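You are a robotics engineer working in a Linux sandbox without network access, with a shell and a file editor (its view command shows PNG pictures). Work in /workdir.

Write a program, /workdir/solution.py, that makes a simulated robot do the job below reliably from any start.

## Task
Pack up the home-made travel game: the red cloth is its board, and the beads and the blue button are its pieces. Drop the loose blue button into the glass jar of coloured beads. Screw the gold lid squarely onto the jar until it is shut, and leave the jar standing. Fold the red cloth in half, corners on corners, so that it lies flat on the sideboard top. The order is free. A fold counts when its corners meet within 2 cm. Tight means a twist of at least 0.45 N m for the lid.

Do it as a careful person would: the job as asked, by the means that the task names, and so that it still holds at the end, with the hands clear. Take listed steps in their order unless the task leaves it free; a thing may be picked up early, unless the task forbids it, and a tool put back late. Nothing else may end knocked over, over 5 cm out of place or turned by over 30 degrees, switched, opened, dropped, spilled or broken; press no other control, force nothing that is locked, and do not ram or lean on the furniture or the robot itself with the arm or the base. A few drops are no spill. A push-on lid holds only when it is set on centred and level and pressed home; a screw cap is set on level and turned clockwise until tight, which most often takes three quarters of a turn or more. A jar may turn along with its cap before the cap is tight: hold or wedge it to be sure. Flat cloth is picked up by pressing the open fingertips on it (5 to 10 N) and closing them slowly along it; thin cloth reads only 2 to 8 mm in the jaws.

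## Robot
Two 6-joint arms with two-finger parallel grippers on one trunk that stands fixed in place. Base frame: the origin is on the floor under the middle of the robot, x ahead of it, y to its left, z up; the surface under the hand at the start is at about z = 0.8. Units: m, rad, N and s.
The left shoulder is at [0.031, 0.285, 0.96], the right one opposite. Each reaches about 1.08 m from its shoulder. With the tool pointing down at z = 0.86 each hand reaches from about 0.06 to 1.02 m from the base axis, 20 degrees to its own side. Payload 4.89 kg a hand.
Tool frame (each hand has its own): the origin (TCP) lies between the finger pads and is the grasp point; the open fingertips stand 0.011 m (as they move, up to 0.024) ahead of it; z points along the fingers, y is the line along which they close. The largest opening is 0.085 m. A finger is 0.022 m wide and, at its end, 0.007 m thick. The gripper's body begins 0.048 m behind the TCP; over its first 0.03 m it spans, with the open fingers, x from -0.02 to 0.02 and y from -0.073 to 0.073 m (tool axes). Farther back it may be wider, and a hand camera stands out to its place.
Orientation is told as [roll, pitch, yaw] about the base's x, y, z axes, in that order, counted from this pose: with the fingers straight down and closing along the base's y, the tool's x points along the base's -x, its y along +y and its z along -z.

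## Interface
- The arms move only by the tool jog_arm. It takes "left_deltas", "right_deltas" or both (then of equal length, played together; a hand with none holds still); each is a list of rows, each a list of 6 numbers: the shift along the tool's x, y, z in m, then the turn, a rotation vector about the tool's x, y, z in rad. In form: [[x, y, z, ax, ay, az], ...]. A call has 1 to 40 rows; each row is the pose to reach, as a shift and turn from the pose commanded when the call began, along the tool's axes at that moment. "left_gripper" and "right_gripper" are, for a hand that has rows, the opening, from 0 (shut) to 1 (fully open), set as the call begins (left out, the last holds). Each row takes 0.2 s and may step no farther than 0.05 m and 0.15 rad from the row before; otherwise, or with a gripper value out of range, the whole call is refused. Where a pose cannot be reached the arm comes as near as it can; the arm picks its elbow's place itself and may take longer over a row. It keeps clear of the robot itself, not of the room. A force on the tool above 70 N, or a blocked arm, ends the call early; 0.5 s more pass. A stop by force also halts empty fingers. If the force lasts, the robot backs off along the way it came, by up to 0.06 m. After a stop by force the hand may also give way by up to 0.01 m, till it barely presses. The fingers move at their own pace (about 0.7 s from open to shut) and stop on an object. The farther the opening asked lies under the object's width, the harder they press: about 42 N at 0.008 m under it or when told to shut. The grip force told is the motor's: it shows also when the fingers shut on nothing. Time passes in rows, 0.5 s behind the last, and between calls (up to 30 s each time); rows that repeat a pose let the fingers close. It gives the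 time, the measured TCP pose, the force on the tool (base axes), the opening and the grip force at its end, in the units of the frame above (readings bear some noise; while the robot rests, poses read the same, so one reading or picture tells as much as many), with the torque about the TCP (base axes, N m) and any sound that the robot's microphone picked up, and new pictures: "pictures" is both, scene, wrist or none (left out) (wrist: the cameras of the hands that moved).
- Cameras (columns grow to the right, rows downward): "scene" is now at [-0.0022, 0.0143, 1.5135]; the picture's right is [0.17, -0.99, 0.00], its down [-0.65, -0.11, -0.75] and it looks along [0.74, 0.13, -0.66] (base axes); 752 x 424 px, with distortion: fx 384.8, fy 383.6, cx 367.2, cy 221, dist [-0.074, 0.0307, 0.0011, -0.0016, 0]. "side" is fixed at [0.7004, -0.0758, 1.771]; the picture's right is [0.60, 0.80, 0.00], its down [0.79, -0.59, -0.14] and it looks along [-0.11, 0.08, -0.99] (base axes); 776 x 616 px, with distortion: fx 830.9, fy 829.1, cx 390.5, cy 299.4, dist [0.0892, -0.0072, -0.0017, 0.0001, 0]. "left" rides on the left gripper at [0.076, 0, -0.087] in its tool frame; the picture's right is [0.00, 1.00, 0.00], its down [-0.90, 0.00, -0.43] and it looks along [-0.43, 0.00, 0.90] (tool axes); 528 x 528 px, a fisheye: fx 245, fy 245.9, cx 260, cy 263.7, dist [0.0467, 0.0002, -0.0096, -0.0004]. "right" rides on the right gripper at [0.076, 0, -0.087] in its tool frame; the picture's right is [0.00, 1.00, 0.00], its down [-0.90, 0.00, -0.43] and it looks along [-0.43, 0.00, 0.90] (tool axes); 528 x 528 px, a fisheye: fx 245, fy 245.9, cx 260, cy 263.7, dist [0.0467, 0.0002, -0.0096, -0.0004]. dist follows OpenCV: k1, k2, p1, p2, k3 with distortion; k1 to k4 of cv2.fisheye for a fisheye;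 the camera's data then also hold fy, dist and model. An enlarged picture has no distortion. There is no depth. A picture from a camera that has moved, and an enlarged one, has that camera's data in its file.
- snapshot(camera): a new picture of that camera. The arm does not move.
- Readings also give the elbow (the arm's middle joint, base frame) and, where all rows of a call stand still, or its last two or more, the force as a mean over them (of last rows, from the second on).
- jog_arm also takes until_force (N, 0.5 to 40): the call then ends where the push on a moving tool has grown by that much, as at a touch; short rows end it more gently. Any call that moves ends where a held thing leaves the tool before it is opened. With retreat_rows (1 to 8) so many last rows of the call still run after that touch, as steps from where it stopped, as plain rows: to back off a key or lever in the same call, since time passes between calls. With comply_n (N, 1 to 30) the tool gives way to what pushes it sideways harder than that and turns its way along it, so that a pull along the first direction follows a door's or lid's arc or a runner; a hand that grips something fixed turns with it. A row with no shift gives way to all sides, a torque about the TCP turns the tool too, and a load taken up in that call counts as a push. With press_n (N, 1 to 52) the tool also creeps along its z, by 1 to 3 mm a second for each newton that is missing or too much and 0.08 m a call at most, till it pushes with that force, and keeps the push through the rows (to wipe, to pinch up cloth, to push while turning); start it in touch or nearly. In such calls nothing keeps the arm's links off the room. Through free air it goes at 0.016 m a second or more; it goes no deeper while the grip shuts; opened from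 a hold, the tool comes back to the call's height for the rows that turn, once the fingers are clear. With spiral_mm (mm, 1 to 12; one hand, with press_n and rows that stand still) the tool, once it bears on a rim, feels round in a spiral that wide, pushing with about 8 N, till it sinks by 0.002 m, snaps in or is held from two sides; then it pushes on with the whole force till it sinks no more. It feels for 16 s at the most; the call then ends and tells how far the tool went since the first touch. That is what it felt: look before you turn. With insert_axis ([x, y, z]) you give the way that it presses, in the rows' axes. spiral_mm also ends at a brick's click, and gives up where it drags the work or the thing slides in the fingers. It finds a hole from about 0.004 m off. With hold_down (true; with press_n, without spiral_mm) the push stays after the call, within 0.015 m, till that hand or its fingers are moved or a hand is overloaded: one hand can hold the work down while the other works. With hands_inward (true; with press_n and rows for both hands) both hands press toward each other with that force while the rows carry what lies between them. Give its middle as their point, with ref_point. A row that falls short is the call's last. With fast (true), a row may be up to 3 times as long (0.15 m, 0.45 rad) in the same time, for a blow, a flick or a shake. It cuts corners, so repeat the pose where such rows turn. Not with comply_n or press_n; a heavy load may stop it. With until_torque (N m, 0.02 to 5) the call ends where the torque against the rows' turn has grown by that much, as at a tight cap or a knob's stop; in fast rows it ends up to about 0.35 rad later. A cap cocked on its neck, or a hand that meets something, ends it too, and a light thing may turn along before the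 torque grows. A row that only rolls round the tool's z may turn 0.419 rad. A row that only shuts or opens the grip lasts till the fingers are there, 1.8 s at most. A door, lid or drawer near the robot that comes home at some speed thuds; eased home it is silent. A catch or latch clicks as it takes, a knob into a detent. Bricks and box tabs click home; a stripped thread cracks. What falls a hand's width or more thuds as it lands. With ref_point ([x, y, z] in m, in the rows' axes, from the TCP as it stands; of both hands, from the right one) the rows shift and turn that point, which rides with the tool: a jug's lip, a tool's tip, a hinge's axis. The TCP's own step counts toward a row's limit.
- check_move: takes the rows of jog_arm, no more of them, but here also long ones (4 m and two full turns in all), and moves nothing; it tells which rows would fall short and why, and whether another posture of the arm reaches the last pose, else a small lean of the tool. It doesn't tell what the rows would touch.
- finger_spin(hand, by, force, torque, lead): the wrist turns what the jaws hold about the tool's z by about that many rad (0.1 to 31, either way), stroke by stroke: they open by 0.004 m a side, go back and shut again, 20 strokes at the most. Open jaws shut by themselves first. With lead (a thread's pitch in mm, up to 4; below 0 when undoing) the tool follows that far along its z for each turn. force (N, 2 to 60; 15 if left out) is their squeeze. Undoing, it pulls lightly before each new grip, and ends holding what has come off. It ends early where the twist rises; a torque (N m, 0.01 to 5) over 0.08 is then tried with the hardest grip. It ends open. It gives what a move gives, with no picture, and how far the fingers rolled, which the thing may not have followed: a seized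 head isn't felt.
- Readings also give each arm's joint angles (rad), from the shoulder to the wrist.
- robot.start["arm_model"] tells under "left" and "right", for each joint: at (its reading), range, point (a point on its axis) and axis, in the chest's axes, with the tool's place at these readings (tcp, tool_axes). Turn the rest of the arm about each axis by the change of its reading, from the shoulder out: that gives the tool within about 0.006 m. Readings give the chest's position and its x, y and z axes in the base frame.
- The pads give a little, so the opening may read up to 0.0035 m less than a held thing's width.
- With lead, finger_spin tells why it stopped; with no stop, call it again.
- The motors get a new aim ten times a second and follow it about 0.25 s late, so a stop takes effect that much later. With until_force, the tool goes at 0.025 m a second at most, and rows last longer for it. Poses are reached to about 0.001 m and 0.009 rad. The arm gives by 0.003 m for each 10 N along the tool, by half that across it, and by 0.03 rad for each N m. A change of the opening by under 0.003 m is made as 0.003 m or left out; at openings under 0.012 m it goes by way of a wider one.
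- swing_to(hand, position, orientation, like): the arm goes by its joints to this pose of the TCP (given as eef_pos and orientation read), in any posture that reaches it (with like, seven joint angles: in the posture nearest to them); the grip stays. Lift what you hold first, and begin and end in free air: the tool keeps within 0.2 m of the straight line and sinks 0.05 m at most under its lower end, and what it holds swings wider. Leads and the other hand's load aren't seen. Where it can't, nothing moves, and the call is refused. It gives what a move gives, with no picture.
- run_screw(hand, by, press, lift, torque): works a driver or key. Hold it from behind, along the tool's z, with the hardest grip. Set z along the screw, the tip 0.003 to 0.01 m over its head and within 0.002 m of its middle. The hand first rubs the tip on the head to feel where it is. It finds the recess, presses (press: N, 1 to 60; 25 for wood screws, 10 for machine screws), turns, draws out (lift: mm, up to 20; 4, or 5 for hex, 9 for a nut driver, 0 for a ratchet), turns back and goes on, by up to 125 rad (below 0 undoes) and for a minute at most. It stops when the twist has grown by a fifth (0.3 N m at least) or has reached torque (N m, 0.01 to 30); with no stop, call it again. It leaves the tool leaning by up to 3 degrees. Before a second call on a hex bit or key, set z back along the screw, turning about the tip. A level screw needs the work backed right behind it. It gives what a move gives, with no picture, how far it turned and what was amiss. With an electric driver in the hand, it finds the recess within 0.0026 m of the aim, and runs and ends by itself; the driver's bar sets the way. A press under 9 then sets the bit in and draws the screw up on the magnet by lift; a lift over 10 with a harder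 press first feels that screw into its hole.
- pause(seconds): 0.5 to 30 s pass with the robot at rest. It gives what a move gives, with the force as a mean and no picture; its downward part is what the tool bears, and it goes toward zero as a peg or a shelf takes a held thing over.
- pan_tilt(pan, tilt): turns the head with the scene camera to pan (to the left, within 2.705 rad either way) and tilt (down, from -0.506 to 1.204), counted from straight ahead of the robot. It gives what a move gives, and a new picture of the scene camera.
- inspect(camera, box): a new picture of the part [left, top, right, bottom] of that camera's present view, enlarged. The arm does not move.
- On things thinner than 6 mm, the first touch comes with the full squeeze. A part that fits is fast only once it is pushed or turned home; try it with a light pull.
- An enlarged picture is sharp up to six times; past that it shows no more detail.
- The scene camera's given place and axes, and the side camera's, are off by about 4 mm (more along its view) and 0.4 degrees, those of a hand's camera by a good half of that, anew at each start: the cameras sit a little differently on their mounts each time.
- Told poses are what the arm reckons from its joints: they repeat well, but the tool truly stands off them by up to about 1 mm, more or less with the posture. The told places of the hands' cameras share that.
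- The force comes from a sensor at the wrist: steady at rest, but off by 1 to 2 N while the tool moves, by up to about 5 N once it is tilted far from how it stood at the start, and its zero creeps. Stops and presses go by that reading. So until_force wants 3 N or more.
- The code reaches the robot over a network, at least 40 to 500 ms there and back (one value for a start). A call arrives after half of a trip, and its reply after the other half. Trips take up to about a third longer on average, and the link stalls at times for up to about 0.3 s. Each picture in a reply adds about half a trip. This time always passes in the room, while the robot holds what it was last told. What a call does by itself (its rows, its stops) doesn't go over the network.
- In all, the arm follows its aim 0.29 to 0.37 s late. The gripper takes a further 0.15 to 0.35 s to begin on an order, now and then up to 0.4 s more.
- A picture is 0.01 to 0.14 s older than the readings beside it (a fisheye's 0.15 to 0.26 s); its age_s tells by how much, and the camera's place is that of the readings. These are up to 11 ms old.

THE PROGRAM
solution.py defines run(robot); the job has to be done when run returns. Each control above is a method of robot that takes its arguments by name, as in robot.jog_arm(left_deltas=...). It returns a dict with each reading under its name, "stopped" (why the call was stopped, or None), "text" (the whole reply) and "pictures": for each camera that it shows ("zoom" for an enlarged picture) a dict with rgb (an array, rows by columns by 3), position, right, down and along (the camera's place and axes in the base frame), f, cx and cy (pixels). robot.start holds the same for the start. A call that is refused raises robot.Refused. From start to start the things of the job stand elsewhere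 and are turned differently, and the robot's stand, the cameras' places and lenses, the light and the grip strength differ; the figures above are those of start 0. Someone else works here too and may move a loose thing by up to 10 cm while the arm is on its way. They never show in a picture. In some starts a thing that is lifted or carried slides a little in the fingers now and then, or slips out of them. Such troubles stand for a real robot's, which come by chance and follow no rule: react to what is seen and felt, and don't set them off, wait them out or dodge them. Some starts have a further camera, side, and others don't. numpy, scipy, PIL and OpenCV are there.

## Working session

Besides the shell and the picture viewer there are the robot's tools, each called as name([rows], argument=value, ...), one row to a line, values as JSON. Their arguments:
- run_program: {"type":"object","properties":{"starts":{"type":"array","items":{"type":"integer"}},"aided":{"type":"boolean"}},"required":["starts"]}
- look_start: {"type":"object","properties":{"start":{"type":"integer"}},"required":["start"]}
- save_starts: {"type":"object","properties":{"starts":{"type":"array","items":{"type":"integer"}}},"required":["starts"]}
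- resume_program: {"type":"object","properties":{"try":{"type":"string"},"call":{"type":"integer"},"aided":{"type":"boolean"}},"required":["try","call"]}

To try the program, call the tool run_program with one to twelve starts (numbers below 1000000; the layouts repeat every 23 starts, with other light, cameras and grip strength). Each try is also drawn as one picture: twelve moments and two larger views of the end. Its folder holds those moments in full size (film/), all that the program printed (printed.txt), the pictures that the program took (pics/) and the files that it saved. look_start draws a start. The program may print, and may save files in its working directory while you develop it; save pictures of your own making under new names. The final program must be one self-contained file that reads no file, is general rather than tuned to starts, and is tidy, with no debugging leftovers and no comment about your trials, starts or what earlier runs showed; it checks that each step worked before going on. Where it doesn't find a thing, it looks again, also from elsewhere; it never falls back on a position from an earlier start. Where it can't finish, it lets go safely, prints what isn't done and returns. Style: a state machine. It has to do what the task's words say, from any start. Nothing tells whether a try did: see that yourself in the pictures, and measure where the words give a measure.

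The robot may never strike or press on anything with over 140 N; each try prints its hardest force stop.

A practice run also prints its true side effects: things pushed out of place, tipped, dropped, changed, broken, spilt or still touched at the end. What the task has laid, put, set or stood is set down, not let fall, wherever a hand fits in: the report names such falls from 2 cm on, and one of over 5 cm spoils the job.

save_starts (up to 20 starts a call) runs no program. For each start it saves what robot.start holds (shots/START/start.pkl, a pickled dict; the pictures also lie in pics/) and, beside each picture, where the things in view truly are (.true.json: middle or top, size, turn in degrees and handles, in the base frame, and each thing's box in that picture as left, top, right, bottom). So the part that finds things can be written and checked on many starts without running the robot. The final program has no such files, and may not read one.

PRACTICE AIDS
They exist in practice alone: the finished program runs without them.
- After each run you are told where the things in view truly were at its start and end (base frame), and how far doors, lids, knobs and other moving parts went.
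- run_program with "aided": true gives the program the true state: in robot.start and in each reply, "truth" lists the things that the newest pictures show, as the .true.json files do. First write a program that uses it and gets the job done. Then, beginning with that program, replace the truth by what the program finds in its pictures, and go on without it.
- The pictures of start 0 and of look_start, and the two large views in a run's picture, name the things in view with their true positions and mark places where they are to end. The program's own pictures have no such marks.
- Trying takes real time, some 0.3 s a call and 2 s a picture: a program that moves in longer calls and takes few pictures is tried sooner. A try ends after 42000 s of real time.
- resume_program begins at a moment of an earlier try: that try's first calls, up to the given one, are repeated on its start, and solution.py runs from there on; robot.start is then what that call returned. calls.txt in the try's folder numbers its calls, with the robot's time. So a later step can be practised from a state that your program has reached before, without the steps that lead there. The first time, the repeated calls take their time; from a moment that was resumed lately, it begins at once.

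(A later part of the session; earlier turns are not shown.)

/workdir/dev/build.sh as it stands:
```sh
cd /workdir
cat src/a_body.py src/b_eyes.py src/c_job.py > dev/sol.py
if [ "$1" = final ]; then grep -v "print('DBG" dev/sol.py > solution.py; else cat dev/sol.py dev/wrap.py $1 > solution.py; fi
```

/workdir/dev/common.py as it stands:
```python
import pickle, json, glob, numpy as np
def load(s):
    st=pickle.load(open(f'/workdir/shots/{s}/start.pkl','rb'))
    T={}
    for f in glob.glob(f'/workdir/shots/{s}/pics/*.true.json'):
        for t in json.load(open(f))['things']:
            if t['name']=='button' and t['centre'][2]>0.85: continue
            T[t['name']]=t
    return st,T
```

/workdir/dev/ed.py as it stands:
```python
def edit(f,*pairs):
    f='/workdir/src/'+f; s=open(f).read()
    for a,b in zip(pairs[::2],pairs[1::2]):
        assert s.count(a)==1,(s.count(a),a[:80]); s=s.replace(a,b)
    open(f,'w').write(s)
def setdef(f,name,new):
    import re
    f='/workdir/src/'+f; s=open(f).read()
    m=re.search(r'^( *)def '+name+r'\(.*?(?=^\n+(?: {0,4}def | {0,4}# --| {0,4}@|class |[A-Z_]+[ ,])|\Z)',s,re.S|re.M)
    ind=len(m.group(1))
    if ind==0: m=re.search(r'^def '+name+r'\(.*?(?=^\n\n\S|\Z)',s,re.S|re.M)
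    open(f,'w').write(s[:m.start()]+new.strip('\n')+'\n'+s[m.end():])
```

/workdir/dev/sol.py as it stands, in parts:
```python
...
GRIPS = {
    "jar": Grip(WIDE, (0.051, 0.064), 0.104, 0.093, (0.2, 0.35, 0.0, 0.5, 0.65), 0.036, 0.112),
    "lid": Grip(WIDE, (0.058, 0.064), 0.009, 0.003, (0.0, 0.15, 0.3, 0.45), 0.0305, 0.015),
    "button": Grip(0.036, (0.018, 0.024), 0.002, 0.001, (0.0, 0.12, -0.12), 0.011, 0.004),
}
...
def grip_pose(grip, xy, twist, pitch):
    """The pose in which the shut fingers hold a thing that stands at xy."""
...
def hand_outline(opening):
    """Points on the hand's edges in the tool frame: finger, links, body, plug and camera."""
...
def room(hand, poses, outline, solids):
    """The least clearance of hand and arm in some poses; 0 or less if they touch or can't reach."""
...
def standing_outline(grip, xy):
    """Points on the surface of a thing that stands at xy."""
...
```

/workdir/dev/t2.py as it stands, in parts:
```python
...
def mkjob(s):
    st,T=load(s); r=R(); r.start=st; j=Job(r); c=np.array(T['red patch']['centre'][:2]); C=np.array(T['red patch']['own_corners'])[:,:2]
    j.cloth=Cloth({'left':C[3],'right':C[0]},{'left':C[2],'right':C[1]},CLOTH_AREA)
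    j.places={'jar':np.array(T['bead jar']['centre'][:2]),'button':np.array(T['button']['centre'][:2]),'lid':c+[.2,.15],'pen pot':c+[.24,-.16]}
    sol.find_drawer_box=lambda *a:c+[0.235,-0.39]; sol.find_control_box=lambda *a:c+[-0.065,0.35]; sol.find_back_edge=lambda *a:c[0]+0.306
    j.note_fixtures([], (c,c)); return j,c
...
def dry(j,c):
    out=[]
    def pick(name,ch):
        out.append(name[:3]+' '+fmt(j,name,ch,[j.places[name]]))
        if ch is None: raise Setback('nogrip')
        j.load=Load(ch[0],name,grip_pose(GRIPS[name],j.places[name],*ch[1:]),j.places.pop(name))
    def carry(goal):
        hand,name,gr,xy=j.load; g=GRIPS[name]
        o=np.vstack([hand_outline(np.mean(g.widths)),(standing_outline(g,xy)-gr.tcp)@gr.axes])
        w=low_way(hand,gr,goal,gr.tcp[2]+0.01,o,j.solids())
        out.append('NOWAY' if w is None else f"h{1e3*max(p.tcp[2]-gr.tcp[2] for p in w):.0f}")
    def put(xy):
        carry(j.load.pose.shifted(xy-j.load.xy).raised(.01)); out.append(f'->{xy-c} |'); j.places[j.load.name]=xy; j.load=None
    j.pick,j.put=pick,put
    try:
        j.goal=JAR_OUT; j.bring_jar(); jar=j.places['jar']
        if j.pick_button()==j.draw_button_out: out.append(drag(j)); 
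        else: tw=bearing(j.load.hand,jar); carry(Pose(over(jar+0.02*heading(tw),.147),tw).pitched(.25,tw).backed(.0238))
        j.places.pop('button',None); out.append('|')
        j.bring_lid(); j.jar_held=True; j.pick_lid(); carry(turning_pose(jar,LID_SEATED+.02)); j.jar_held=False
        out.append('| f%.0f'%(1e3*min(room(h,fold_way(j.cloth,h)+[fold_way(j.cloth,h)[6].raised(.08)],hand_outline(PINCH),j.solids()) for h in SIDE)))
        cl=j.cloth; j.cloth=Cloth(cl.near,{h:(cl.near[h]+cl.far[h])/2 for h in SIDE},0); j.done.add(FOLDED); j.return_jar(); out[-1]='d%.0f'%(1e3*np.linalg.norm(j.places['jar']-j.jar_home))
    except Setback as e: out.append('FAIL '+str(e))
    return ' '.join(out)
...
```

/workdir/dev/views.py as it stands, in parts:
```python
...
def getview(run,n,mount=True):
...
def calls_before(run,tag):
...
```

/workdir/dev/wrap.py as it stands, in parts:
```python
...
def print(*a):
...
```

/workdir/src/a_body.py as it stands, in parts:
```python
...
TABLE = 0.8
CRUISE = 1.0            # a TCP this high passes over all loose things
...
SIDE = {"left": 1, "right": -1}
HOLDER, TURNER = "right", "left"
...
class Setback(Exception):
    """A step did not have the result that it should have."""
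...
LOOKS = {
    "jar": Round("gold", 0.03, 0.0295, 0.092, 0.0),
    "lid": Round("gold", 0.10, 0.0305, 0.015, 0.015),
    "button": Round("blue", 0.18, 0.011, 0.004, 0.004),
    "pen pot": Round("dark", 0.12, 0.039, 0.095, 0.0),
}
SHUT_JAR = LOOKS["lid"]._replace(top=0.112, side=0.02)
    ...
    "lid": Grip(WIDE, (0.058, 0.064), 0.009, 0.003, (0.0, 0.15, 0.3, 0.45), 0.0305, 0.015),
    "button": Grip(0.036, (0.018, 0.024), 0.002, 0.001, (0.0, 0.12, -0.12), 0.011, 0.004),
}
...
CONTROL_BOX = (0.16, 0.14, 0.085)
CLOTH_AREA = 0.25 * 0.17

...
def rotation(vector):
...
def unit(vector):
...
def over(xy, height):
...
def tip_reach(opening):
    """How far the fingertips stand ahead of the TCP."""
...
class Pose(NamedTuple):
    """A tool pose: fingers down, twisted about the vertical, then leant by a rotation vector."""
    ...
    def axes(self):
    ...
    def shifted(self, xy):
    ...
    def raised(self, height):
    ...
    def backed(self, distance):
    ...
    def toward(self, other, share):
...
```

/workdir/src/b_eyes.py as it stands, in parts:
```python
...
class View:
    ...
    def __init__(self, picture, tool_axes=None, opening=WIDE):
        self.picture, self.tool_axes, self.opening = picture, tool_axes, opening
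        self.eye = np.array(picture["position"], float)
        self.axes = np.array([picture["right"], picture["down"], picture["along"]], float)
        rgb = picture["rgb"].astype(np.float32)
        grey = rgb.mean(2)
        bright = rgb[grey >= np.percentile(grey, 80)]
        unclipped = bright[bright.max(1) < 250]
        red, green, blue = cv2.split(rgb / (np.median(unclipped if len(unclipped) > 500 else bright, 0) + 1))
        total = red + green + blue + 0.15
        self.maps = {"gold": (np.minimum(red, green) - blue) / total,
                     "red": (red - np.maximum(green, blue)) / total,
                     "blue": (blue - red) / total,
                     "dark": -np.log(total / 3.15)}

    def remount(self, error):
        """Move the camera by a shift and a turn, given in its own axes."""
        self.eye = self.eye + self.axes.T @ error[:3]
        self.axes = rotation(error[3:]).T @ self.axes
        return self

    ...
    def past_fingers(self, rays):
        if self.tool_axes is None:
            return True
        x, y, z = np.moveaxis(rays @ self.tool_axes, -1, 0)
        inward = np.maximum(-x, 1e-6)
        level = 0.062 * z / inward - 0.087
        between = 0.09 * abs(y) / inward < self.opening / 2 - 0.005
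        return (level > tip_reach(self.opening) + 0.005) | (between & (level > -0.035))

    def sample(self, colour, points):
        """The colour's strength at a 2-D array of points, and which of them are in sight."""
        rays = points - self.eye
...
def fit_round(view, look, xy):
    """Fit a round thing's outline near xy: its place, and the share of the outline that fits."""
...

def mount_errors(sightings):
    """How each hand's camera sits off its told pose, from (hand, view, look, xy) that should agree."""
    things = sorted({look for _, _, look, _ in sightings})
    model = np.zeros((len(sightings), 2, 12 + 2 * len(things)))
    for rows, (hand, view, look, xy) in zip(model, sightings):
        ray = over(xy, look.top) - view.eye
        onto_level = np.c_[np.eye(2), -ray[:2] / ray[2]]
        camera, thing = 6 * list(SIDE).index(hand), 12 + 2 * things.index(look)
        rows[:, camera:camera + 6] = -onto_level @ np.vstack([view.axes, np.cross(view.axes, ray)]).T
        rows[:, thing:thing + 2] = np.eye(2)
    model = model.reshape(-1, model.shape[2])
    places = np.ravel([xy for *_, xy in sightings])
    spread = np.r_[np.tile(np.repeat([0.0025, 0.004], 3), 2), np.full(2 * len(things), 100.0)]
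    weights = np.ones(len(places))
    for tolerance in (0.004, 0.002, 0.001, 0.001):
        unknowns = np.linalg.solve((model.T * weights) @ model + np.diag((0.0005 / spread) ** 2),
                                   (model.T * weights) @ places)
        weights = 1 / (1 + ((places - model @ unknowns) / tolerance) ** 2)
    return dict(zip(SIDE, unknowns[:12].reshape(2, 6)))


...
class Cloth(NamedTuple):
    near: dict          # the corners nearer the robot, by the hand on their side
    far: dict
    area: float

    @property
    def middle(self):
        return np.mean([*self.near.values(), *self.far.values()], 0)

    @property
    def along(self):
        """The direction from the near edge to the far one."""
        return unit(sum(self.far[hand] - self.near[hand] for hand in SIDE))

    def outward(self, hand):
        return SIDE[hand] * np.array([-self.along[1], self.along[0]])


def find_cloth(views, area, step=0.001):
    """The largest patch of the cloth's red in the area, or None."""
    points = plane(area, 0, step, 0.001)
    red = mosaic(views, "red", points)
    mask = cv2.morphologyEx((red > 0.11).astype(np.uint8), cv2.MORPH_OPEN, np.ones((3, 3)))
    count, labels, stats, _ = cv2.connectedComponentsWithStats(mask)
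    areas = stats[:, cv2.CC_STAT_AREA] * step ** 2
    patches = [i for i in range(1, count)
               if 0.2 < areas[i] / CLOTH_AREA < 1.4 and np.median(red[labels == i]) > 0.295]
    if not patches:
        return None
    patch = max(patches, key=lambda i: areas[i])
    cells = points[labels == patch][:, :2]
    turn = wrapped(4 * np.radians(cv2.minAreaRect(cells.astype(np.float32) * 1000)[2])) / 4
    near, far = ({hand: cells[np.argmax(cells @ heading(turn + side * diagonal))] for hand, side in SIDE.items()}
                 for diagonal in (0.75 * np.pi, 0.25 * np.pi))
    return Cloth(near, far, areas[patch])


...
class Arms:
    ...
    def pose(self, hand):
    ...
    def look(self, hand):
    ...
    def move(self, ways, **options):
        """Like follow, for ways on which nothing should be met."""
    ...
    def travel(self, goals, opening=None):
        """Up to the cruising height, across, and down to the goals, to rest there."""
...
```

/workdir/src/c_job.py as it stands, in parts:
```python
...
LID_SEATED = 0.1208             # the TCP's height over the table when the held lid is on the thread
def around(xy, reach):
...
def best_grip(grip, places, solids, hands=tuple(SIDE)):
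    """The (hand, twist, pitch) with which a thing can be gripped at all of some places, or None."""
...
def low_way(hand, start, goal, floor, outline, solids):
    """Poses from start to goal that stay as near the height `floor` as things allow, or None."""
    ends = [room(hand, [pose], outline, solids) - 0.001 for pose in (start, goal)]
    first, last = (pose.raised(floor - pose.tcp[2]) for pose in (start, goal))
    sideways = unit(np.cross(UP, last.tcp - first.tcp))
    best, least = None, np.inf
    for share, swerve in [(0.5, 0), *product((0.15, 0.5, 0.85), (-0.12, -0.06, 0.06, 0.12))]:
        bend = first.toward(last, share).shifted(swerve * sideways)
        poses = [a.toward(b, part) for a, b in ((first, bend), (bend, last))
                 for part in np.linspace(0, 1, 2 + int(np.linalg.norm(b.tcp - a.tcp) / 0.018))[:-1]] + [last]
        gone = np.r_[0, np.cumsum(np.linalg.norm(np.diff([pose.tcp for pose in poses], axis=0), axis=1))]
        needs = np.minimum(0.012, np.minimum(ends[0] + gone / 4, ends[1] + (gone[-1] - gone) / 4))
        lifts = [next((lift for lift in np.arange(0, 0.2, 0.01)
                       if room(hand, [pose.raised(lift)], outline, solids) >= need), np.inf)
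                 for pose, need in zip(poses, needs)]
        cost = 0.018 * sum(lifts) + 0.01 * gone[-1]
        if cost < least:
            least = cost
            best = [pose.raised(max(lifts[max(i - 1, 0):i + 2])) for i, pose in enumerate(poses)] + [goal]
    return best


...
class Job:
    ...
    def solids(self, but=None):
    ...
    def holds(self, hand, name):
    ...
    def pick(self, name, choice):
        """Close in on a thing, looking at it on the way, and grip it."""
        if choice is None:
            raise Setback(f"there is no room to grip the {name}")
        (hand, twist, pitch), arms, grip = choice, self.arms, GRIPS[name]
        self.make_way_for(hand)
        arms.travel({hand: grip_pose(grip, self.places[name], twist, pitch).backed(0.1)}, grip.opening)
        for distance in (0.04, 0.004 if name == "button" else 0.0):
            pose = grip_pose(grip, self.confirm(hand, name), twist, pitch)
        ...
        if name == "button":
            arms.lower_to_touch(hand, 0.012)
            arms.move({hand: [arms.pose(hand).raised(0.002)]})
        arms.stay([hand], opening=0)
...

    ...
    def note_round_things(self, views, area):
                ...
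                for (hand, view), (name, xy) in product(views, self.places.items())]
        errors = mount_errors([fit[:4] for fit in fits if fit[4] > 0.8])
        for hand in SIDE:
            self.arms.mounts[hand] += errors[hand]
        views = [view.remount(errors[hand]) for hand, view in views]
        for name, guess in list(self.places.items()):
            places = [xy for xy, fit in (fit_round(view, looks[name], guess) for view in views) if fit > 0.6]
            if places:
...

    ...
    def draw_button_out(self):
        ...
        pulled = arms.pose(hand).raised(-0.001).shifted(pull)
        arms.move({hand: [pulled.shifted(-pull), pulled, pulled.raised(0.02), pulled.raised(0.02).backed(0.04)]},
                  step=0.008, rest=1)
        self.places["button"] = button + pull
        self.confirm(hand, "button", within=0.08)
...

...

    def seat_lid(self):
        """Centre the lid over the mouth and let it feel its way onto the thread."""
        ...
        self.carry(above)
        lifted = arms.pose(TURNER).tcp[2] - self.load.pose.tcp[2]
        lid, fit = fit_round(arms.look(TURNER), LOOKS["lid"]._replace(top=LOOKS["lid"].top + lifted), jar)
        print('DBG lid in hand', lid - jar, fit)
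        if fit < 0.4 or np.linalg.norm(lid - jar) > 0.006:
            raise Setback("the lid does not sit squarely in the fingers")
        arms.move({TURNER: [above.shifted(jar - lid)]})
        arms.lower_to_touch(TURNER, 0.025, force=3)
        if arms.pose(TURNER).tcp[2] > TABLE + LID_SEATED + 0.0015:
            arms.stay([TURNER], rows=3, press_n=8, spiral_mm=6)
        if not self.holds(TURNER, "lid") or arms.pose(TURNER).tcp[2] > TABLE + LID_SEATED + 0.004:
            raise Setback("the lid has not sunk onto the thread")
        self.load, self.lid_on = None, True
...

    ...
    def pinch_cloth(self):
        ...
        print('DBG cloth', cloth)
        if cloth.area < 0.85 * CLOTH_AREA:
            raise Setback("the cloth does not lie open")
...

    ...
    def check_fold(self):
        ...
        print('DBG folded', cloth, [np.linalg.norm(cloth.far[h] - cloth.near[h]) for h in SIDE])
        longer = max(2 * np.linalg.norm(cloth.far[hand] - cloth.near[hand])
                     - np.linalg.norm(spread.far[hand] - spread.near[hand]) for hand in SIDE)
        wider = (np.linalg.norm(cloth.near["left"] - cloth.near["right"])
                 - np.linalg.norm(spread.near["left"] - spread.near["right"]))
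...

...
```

View /tmp/m.png

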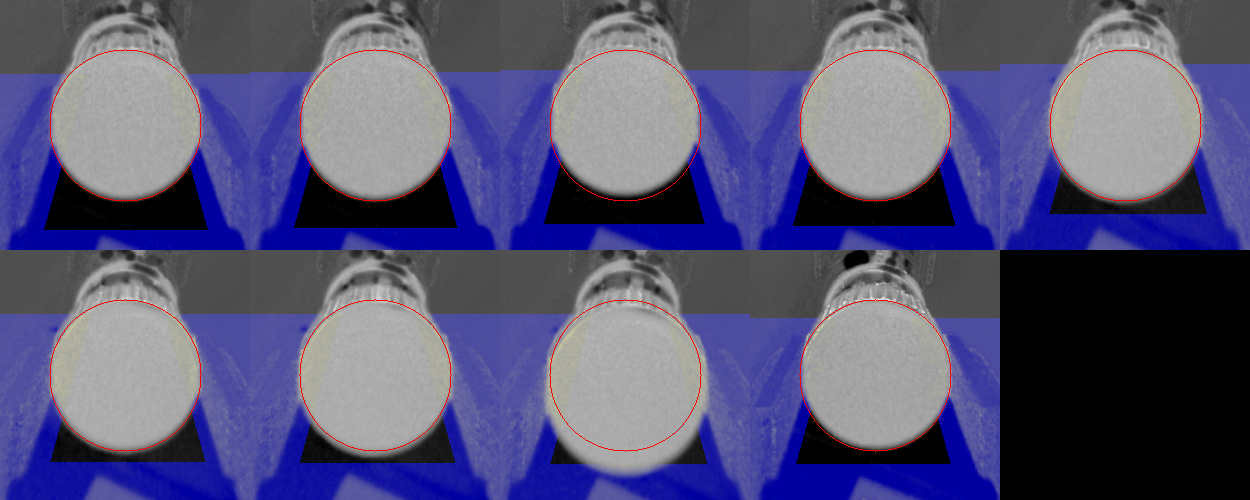

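```bash
cd /workdir/dev && cat > /tmp/e.py <<'E'
from ed import *
edit('b_eyes.py',
'''        between = 0.09 * abs(y) / inward < self.opening / 2 - 0.005
        return (level > tip_reach(self.opening) + 0.005) | (between & (level > -0.035))
''','''        between = 0.09 * abs(y) / inward < self.opening / 2 - 0.005
        beside = 0.062 * abs(y) / inward > self.opening / 2 + 0.02
        tips = tip_reach(self.opening)
        return (level > tips + 0.005) | (between & (level > -0.035)) | (beside & (level > tips - 0.028))
''',
'''def mount_errors(''','''def overhang(view, look, xy):
    """How far a disc's edge, on the side away from the camera, seems to lie beyond its place at xy."""
    away, across = unit(xy - view.eye[:2]), np.linspace(-0.015, 0.015, 61)
    profile, _ = view.sample(look.colour, np.array([[over(xy + (look.radius + d) * away, look.top) for d in across]]))
    return across[np.argmin(np.gradient(profile[0]))]


def mount_errors(''')
edit('a_body.py','0.002, 0.001, (0.0, 0.12, -0.12)','0.002, 0.001, (0.0,)')
edit('c_job.py',
'arms.pose(hand).raised(0.002)]})','arms.pose(hand).raised(0.001)]})',
'''        lifted = arms.pose(TURNER).tcp[2] - self.load.pose.tcp[2]
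        lid, fit = fit_round(arms.look(TURNER), LOOKS["lid"]._replace(top=LOOKS["lid"].top + lifted), jar)
        print('DBG lid in hand', lid - jar, fit)
        if fit < 0.4 or np.linalg.norm(lid - jar) > 0.006:
            raise Setback("the lid does not sit squarely in the fingers")
        arms.move({TURNER: [above.shifted(jar - lid)]})
''','''        if abs(self.lid_overhang(0.02)) > 0.004:
            raise Setback("the lid has slid in the fingers")
''',
'''        if not self.holds(TURNER, "lid") or arms.pose(TURNER).tcp[2] > TABLE + LID_SEATED + 0.004:
''','''        sunk = arms.pose(TURNER).tcp[2] < TABLE + LID_SEATED + 0.004 and abs(self.lid_overhang(0)) < 0.004
        if not (sunk and self.holds(TURNER, "lid")):
''',
'''    def seat_lid(self):''','''    def lid_overhang(self, height):
        """How far the lid is seen to be off the place at a height over its seat."""
        off = overhang(self.arms.look(TURNER), SHUT_JAR._replace(top=LID_SEATED - 0.0065 + height), self.places["jar"])
        print('DBG overhang', height, off)
        return off

    def seat_lid(self):''',
'''        arms.move({hand: [pulled.shifted(-pull), pulled, pulled.raised(0.02), pulled.raised(0.02).backed(0.04)]},
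                  step=0.008, rest=1)
''','''        arms.move({hand: [pulled.shifted(-pull), pulled, pulled.raised(0.02)]}, step=0.008)
        arms.travel({hand: Pose(over(button + pull, CRUISE - TABLE), pose.twist)})
''',
'''    for share, swerve in [(0.5, 0), *product((0.15, 0.5, 0.85), (-0.12, -0.06, 0.06, 0.12))]:
        bend = first.toward(last, share).shifted(swerve * sideways)
        poses = [a.toward(b, part) for a, b in ((first, bend), (bend, last))
''','''    bends = product([(0.1,), (0.5,), (0.9,), (0.1, 0.9)], (-0.03, 0.03, -0.06, 0.06, -0.12, 0.12))
    for shares, swerve in [((), 0), *bends]:
        knots = [first, *(first.toward(last, share).shifted(swerve * sideways) for share in shares), last]
        poses = [a.toward(b, part) for a, b in zip(knots, knots[1:])
''',
'''        needs = np.minimum(0.012,''','''        if 0.01 * gone[-1] >= least:
            continue
        needs = np.minimum(0.012,''',
'''        errors = mount_errors([fit[:4] for fit in fits if fit[4] > 0.8])
        for hand in SIDE:
            self.arms.mounts[hand] += errors[hand]
        views = [view.remount(errors[hand]) for hand, view in views]
''','''        if self.goal is None:
            self.arms.mounts = mount_errors([fit[:4] for fit in fits if fit[4] > 0.8])
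        views = [view.remount(self.arms.mounts[hand]) for hand, view in views]
''')
edit('b_eyes.py','''        self.eye = np.array(picture["position"], float)
        self.axes = np.array([picture["right"], picture["down"], picture["along"]], float)
''','''        self.remount(np.zeros(6))
''','''        """Move the camera by a shift and a turn, given in its own axes."""
        self.eye = self.eye + self.axes.T @ error[:3]
        self.axes = rotation(error[3:]).T @ self.axes
''','''        """Put the camera off its told pose by a shift and a turn, given in its own axes."""
        told = np.array([self.picture[axis] for axis in ("right", "down", "along")], float)
        self.eye = self.picture["position"] + told.T @ error[:3]
        self.axes = rotation(error[3:]).T @ told
''')
E
python3 /tmp/e.py 2>&1 || PYTHONPATH=. python3 /tmp/e.py; sh build.sh; cat > t3.py <<'E'
from views import *
for r in ('013_start0','013_start5','013_start17'):
    for n in calls_before(r,'DBG lid'):
        v=getview(r,n); ax=v.tool_axes
        print(r,n,(ax.T@(np.array(v.truth['lid'][0])-v.tcp)*1e3).round(1), overhang(v,SHUT_JAR._replace(top=v.tcp[2]-TABLE-0.0065),v.tcp[:2]).round(4))
    n=calls_before(r,'DBG cloth')[0]; vs=[getview(r,n-1),getview(r,n)]
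    print(find_cloth(vs,around(np.mean(vs[0].truth['red patch'][0],0)[:2],0.25)),vs[0].truth['red patch'])
E
python3 t3.py; python3 t1.py; python3 t2.py
```

```text
Traceback (most recent call last):
  File "/tmp/e.py", line 1, in <module>
    from ed import *
ModuleNotFoundError: No module named 'ed'
013_start0 59 [ 1.9 -0.6 13.7] -0.001
013_start0 98 [ 0.8 -0.5 14.5] -0.001
013_start0 137 [ 0.4 -0.9 14.2] -0.0005
013_start0 176 [ 1.2 -0.8 13.5] -0.0005
013_start0 215 [ 0.3 -0.5 14.7] -0.002
013_start0 254 [ 0.4 -0.5 13.4] -0.001
Cloth(near={'left': array([0.503  , 0.07175]), 'right': array([ 0.491  , -0.09525])}, far={'left': array([0.748  , 0.05475]), 'right': array([ 0.737  , -0.11225])}, area=np.float64(0.03748)) ([[0.489, -0.096, 0.8], [0.739, -0.114, 0.8], [0.751, 0.056, 0.8], [0.501, 0.073, 0.8]], 0.801)
013_start5 237 [ 0.4 -0.3 13.7] 0.001
013_start5 278 [-0.9 -0.2 13.7] 0.0015
013_start5 319 [ 1.5  0.4 13.8] 0.0005
013_start5 360 [-0.5 -0.3 14.7] 0.0015
013_start5 401 [-0.  -0.2 11.9] 0.002
013_start5 442 [0.5 0.7 7.7] 0.0095
Cloth(near={'left': array([0.60325, 0.07175]), 'right': array([ 0.58925, -0.09525])}, far={'left': array([0.84925, 0.05275]), 'right': array([ 0.83725, -0.11225])}, area=np.float64(0.037748)) ([[0.59, -0.096, 0.8], [0.839, -0.114, 0.8], [0.851, 0.056, 0.8], [0.601, 0.073, 0.8]], 0.801)
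013_start17 126 [-0.6  0.3 14.6] -0.001
Cloth(near={'left': array([0.504, 0.071]), 'right': array([ 0.491, -0.095])}, far={'left': array([0.75 , 0.054]), 'right': array([ 0.736, -0.113])}, area=np.float64(0.037276)) ([[0.489, -0.096, 0.8], [0.739, -0.114, 0.8], [0.751, 0.056, 0.8], [0.501, 0.074, 0.8]], 0.801)
[8, 6, 3, 7, 14, 5, 4, 9, 10, 9, 5, 13, 14, 5, 2, 4, 2, 6, 0, 4, 14, 6, 1, 4, 10, 12, 0, 12, 4, 7, 4, 15]
2 [-0.6 -0.7] [-0.9 -0.8] [-0.7 -0.6] [-1.4 -0.8] [ 6.  -2.5] [ 5. 10.] [3.5 0. ] [-0.5 -0.5] 2.0
3 [ 3.6 -2.4] [ 3.8 -2.4] [ 4.  -2.8] [ 2.6 -2.6] [ 8.5 -5. ] [10. 10.] [8.5 0. ] [ 3.5 -2.5] 1.7
4 [ 2.1 -2.7] [ 1.9 -2.9] [ 1.8 -3.1] [ 1.3 -2.7] [ 8.5 -2.5] [10.  5.] [6. 0.] [ 1.5 -2. ] 1.8
5 [-0.8  1.2] [-1.9  0.7] [-1.2  0.6] [-1.6  1.1] [ 6. -0.] [ 5. 15.] [3.5 0. ] [-2.  0.] 1.8
7 [-1.5 -1.6] [-2.  -2.1] [-1.8 -2.4] [-2.2 -2. ] [ 3.5 -0. ] [ 5. 10.] [1. 0.] [-1.5 -2. ] 2.0
8 [ 0.5 -1.3] [-0.2 -1.1] [-0.  -1.5] [-0.1 -1.2] [ 6. -0.] [ 5. 10.] [3.5 0. ] [-0.5 -1.5] 1.8
9 [ 0.8 -0.5] [-0.  -0.7] [ 0.3 -0.7] [-0.4 -0.4] [ 3.5 -0. ] [ 5. 10.] [3.5 0. ] [-2.5 -0.5] 2.2
11 [-1.7 -2.9] [-2.3 -2.5] [-1.8 -2.5] [-2.9 -2.6] [ 3.5 -2.5] [ 5. 10.] [1. 0.] [-2.5 -3. ] 2.4
15 [-0.8 -1.6] [-1.4 -1.7] [-1.5 -2.7] [-1.9 -1.9] [ 3.5 -2.5] [5. 5.] [1. 0.] [-1.5 -2.5] 1.9
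16 [-2.5 -0.7] [-2.7 -0.9] [-2.1 -1.5] [-3.5 -0.6] [ 3.5 -0. ] [ 5. 10.] [1. 0.] [-2.5 -1.5] 1.8
17 [-2.6  0.3] [-2.8  0.5] [-3.1 -0.1] [-3.7 -0. ] [ 3.5 -0. ] [ 5. 10.] [1. 0.] [-3.  0.] 2.0
18 [-1.9 -0.1] [-2.4 -0.7] [-1.7 -0.8] [-2.5 -0.3] [ 6.  -2.5] [ 5. 10.] [1. 0.] [-2. -1.] 1.9
0 jar l t-0.3 p0.2 c88 h10 ->[-0.028  0.172] | but r t0.1 p0.0 c53 h145 | lid l t-0.2 p0.0 c45 h130 | f20 jar l t-0.3 p0.2 c48 h10 d0 4s
1 jar r t0.2 p0.35 c53 h10 ->[-0.028  0.172] | but r t-0.3 p0.0 c12 h145 | lid l t-0.1 p0.0 c50 h130 | f20 jar r t0.2 p0.35 c52 h10 d0 4s
2 jar r t0.2 p0.2 c73 h10 ->[-0.028  0.172] | but r t0.1 p0.0 c98 h145 | lid l t-0.2 p0.0 c25 h130 | f20 jar r t0.2 p0.2 c51 h10 d0 3s
3 jar r t0.3 p0.2 c43 h10 ->[-0.028  0.172] | DRAG r t-1.0 l[-0.387 -0.459] c22 | lid l t-0.1 p0.0 c48 h130 | f20 jar r t0.3 p0.2 c51 h10 d0 2s
4 jar l t-0.3 p0.2 c83 h10 ->[-0.028  0.172] | but r t0.1 p0.0 c12 h145 | lid l t-0.2 p0.0 c45 h130 | f21 jar l t-0.3 p0.2 c48 h10 d0 3s
5 jar l t0.2 p0.35 c31 h30 ->[-0.028  0.172] | but r t0.1 p0.0 c38 h145 | lid l t-0.6 p0.15 c36 h10 ->[0.125 0.151] | lid l t-0.2 p0.0 c26 h130 | f21 jar l t0.2 p0.35 c52 h10 d10 4s
6 jar r t0.2 p0.2 c33 h10 ->[-0.028  0.172] | but r t0.1 p0.0 c166 h145 | lid l t-0.2 p0.0 c25 h130 | f20 jar r t0.2 p0.2 c51 h10 d0 3s
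7 jar l t-0.2 p0.2 c91 h10 ->[-0.028  0.172] | but r t0.4 p0.0 c256 h145 | lid l t-0.1 p0.0 c48 h130 | f20 jar l t-0.2 p0.2 c48 h10 d0 3s
8 jar r t0.3 p0.2 c82 h10 ->[-0.028  0.172] | DRAG r t-0.5 l[-0.288 -0.527] c18 | lid l t-0.2 p0.0 c25 h130 | f20 jar r t0.3 p0.2 c51 h10 d0 3s
9 jar l t-0.3 p0.2 c97 h10 ->[-0.028  0.172] | DRAG r t0.0 l[ 0.   -0.35] c38 | lid l t-0.1 p0.0 c50 h130 | f21 jar l t-0.3 p0.2 c48 h10 d0 2s
10 jar r t0.2 p0.2 c36 h10 ->[-0.028  0.172] | but r t0.0 p0.0 c12 h145 | lid l t-0.7 p0.15 c19 h10 ->[0.125 0.151] | lid l t-0.2 p0.0 c26 h130 | f20 jar r t0.2 p0.2 c51 h10 d0 3s
11 jar r t0.1 p0.2 c56 h10 ->[-0.028  0.172] | but r t0.2 p0.0 c272 h145 | lid l t-0.1 p0.0 c50 h130 | f20 jar r t0.1 p0.2 c50 h10 d0 3s
12 jar r t0.2 p0.2 c54 h10 ->[-0.028  0.172] | DRAG r t0.0 l[ 0.  -0.6] c21 | lid l t-0.2 p0.0 c25 h130 | f21 jar r t0.2 p0.2 c50 h10 d0 2s
13 jar r t-0.6 p0.2 c23 h10 ->[-0.028  0.172] | but r t-0.2 p0.0 c25 h145 | lid l t-0.1 p0.0 c50 h130 | f20 jar r t-0.6 p0.2 c52 h10 d0 4s
14 jar l t-0.3 p0.2 c86 h10 ->[-0.028  0.172] | but r t0.0 p0.0 c51 h145 | lid l t-0.1 p0.0 c49 h130 | f20 jar l t-0.3 p0.2 c48 h10 d0 3s
15 jar l t-0.3 p0.2 c94 h10 ->[-0.028  0.172] | DRAG r t0.0 l[ 0.  -0.6] c15 | lid l t-0.1 p0.0 c50 h130 | f21 jar l t-0.3 p0.2 c48 h10 d0 2s
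16 jar l t-0.3 p0.2 c101 h10 ->[-0.028  0.172] | but r t-0.2 p0.0 c25 h145 | lid l t-0.1 p0.0 c50 h130 | f21 jar l t-0.3 p0.2 c48 h10 d0 3s
17 jar r t0.3 p0.2 c43 h10 ->[-0.028  0.172] | DRAG r t1.1 l[-0.179 -0.882] c8 | lid l t-0.2 p0.0 c45 h130 | f21 jar r t0.3 p0.2 c50 h10 d0 3s
18 jar l t-0.2 p0.2 c39 h10 ->[-0.028  0.172] | but r t0.0 p0.0 c21 h145 | lid l t-0.2 p0.0 c45 h130 | f21 jar l t-0.2 p0.2 c48 h10 d0 3s
19 jar r t0.3 p0.2 c68 h10 ->[-0.028  0.172] | but r t0.3 p0.0 c247 h145 | lid l t-0.2 p0.0 c45 h130 | f21 jar r t0.3 p0.2 c51 h10 d0 3s
20 jar r t0.3 p0.2 c77 h10 ->[-0.028  0.172] | but r t0.2 p0.0 c155 h145 | lid l t-0.1 p0.0 c50 h130 | f20 jar r t0.3 p0.2 c51 h10 d0 3s
21 jar l t-0.2 p0.35 c45 h10 ->[-0.028  0.172] | but r t0.1 p0.0 c52 h145 | lid l t-0.1 p0.0 c49 h130 | f20 jar l t-0.2 p0.35 c47 h10 d0 4s
22 jar l t-0.3 p0.2 c84 h10 ->[-0.028  0.172] | but r t-0.6 p0.0 c18 h145 | lid l t-0.1 p0.0 c48 h130 | f21 jar l t-0.3 p0.2 c48 h10 d0 4s
```

```bash
cd /workdir/dev && cat > /tmp/d.py <<'E'
from t2 import *
j,c=mkjob(5); g=GRIPS['jar']; jar=j.places.pop('jar'); spot=c+[-0.028,0.172]; S=j.solids()
ch=best_grip(g,[jar,spot],S); gr=grip_pose(g,jar,*ch[1:]); o=np.vstack([hand_outline(.055),(standing_outline(g,jar)-gr.tcp)@gr.axes])
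for d in ([0,0],[-.02,.03],[-.037,.057],[-.08,.045]):
    p=gr.shifted(d).raised(.01); print(d,[round(room('left',[p],o,[s]),3) for s in S])
print(jar-c, j.places['lid']-c)
E
PYTHONPATH=. python3 /tmp/d.py
```

```text
Traceback (most recent call last):
  File "/tmp/d.py", line 1, in <module>
    from t2 import *
  File "/workdir/dev/t2.py", line 2, in <module>
    import sol
  File "/workdir/dev/sol.py", line 10, in <module>
    import cv2
ModuleNotFoundError: No module named 'cv2'
```

```bash
cd /workdir/dev && python3 - < /tmp/d.py
```

```text
[0, 0] [np.float64(0.419), np.float64(0.464), np.float64(0.171), np.float64(0.132), np.float64(0.031), np.float64(0.018), np.float64(0.032), np.float64(0.36), np.float64(0.262)]
[-0.02, 0.03] [np.float64(0.449), np.float64(0.493), np.float64(0.159), np.float64(0.146), np.float64(0.013), np.float64(0.038), np.float64(0.038), np.float64(0.379), np.float64(0.29)]
[-0.037, 0.057] [np.float64(0.475), np.float64(0.52), np.float64(0.139), np.float64(0.121), np.float64(-0.003), np.float64(0.055), np.float64(0.052), np.float64(0.396), np.float64(0.317)]
[-0.08, 0.045] [np.float64(0.464), np.float64(0.508), np.float64(0.115), np.float64(0.125), np.float64(0.008), np.float64(0.098), np.float64(0.032), np.float64(0.375), np.float64(0.31)]
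[0.282 0.203] [0.2  0.15]
```

```bash
cd /workdir/dev && python3 - <<'E'
from ed import *
edit('a_body.py','CLOTH_AREA = 0.25 * 0.17','CLOTH = (0.25, 0.17)')
edit('b_eyes.py','''    far: dict
    area: float
''','''    far: dict
''','''    def outward(self, hand):''','''    def length(self, hand):
        return np.linalg.norm(self.far[hand] - self.near[hand])

    def outward(self, hand):''','areas[i] / CLOTH_AREA','areas[i] / np.prod(CLOTH)','Cloth(near, far, areas[patch])','Cloth(near, far)')
edit('c_job.py','if cloth.area < 0.85 * CLOTH_AREA:','if min(map(cloth.length, SIDE)) < 0.85 * CLOTH[0]:',
'''        longer = max(2 * np.linalg.norm(cloth.far[hand] - cloth.near[hand])
                     - np.linalg.norm(spread.far[hand] - spread.near[hand]) for hand in SIDE)
''','''        longer = max(2 * cloth.length(hand) - spread.length(hand) for hand in SIDE)
''')
E
sed -i 's/,CLOTH_AREA)/)/; s/for h in SIDE},0)/for h in SIDE})/' t2.py; sh build.sh
```

```text
(no output)
```

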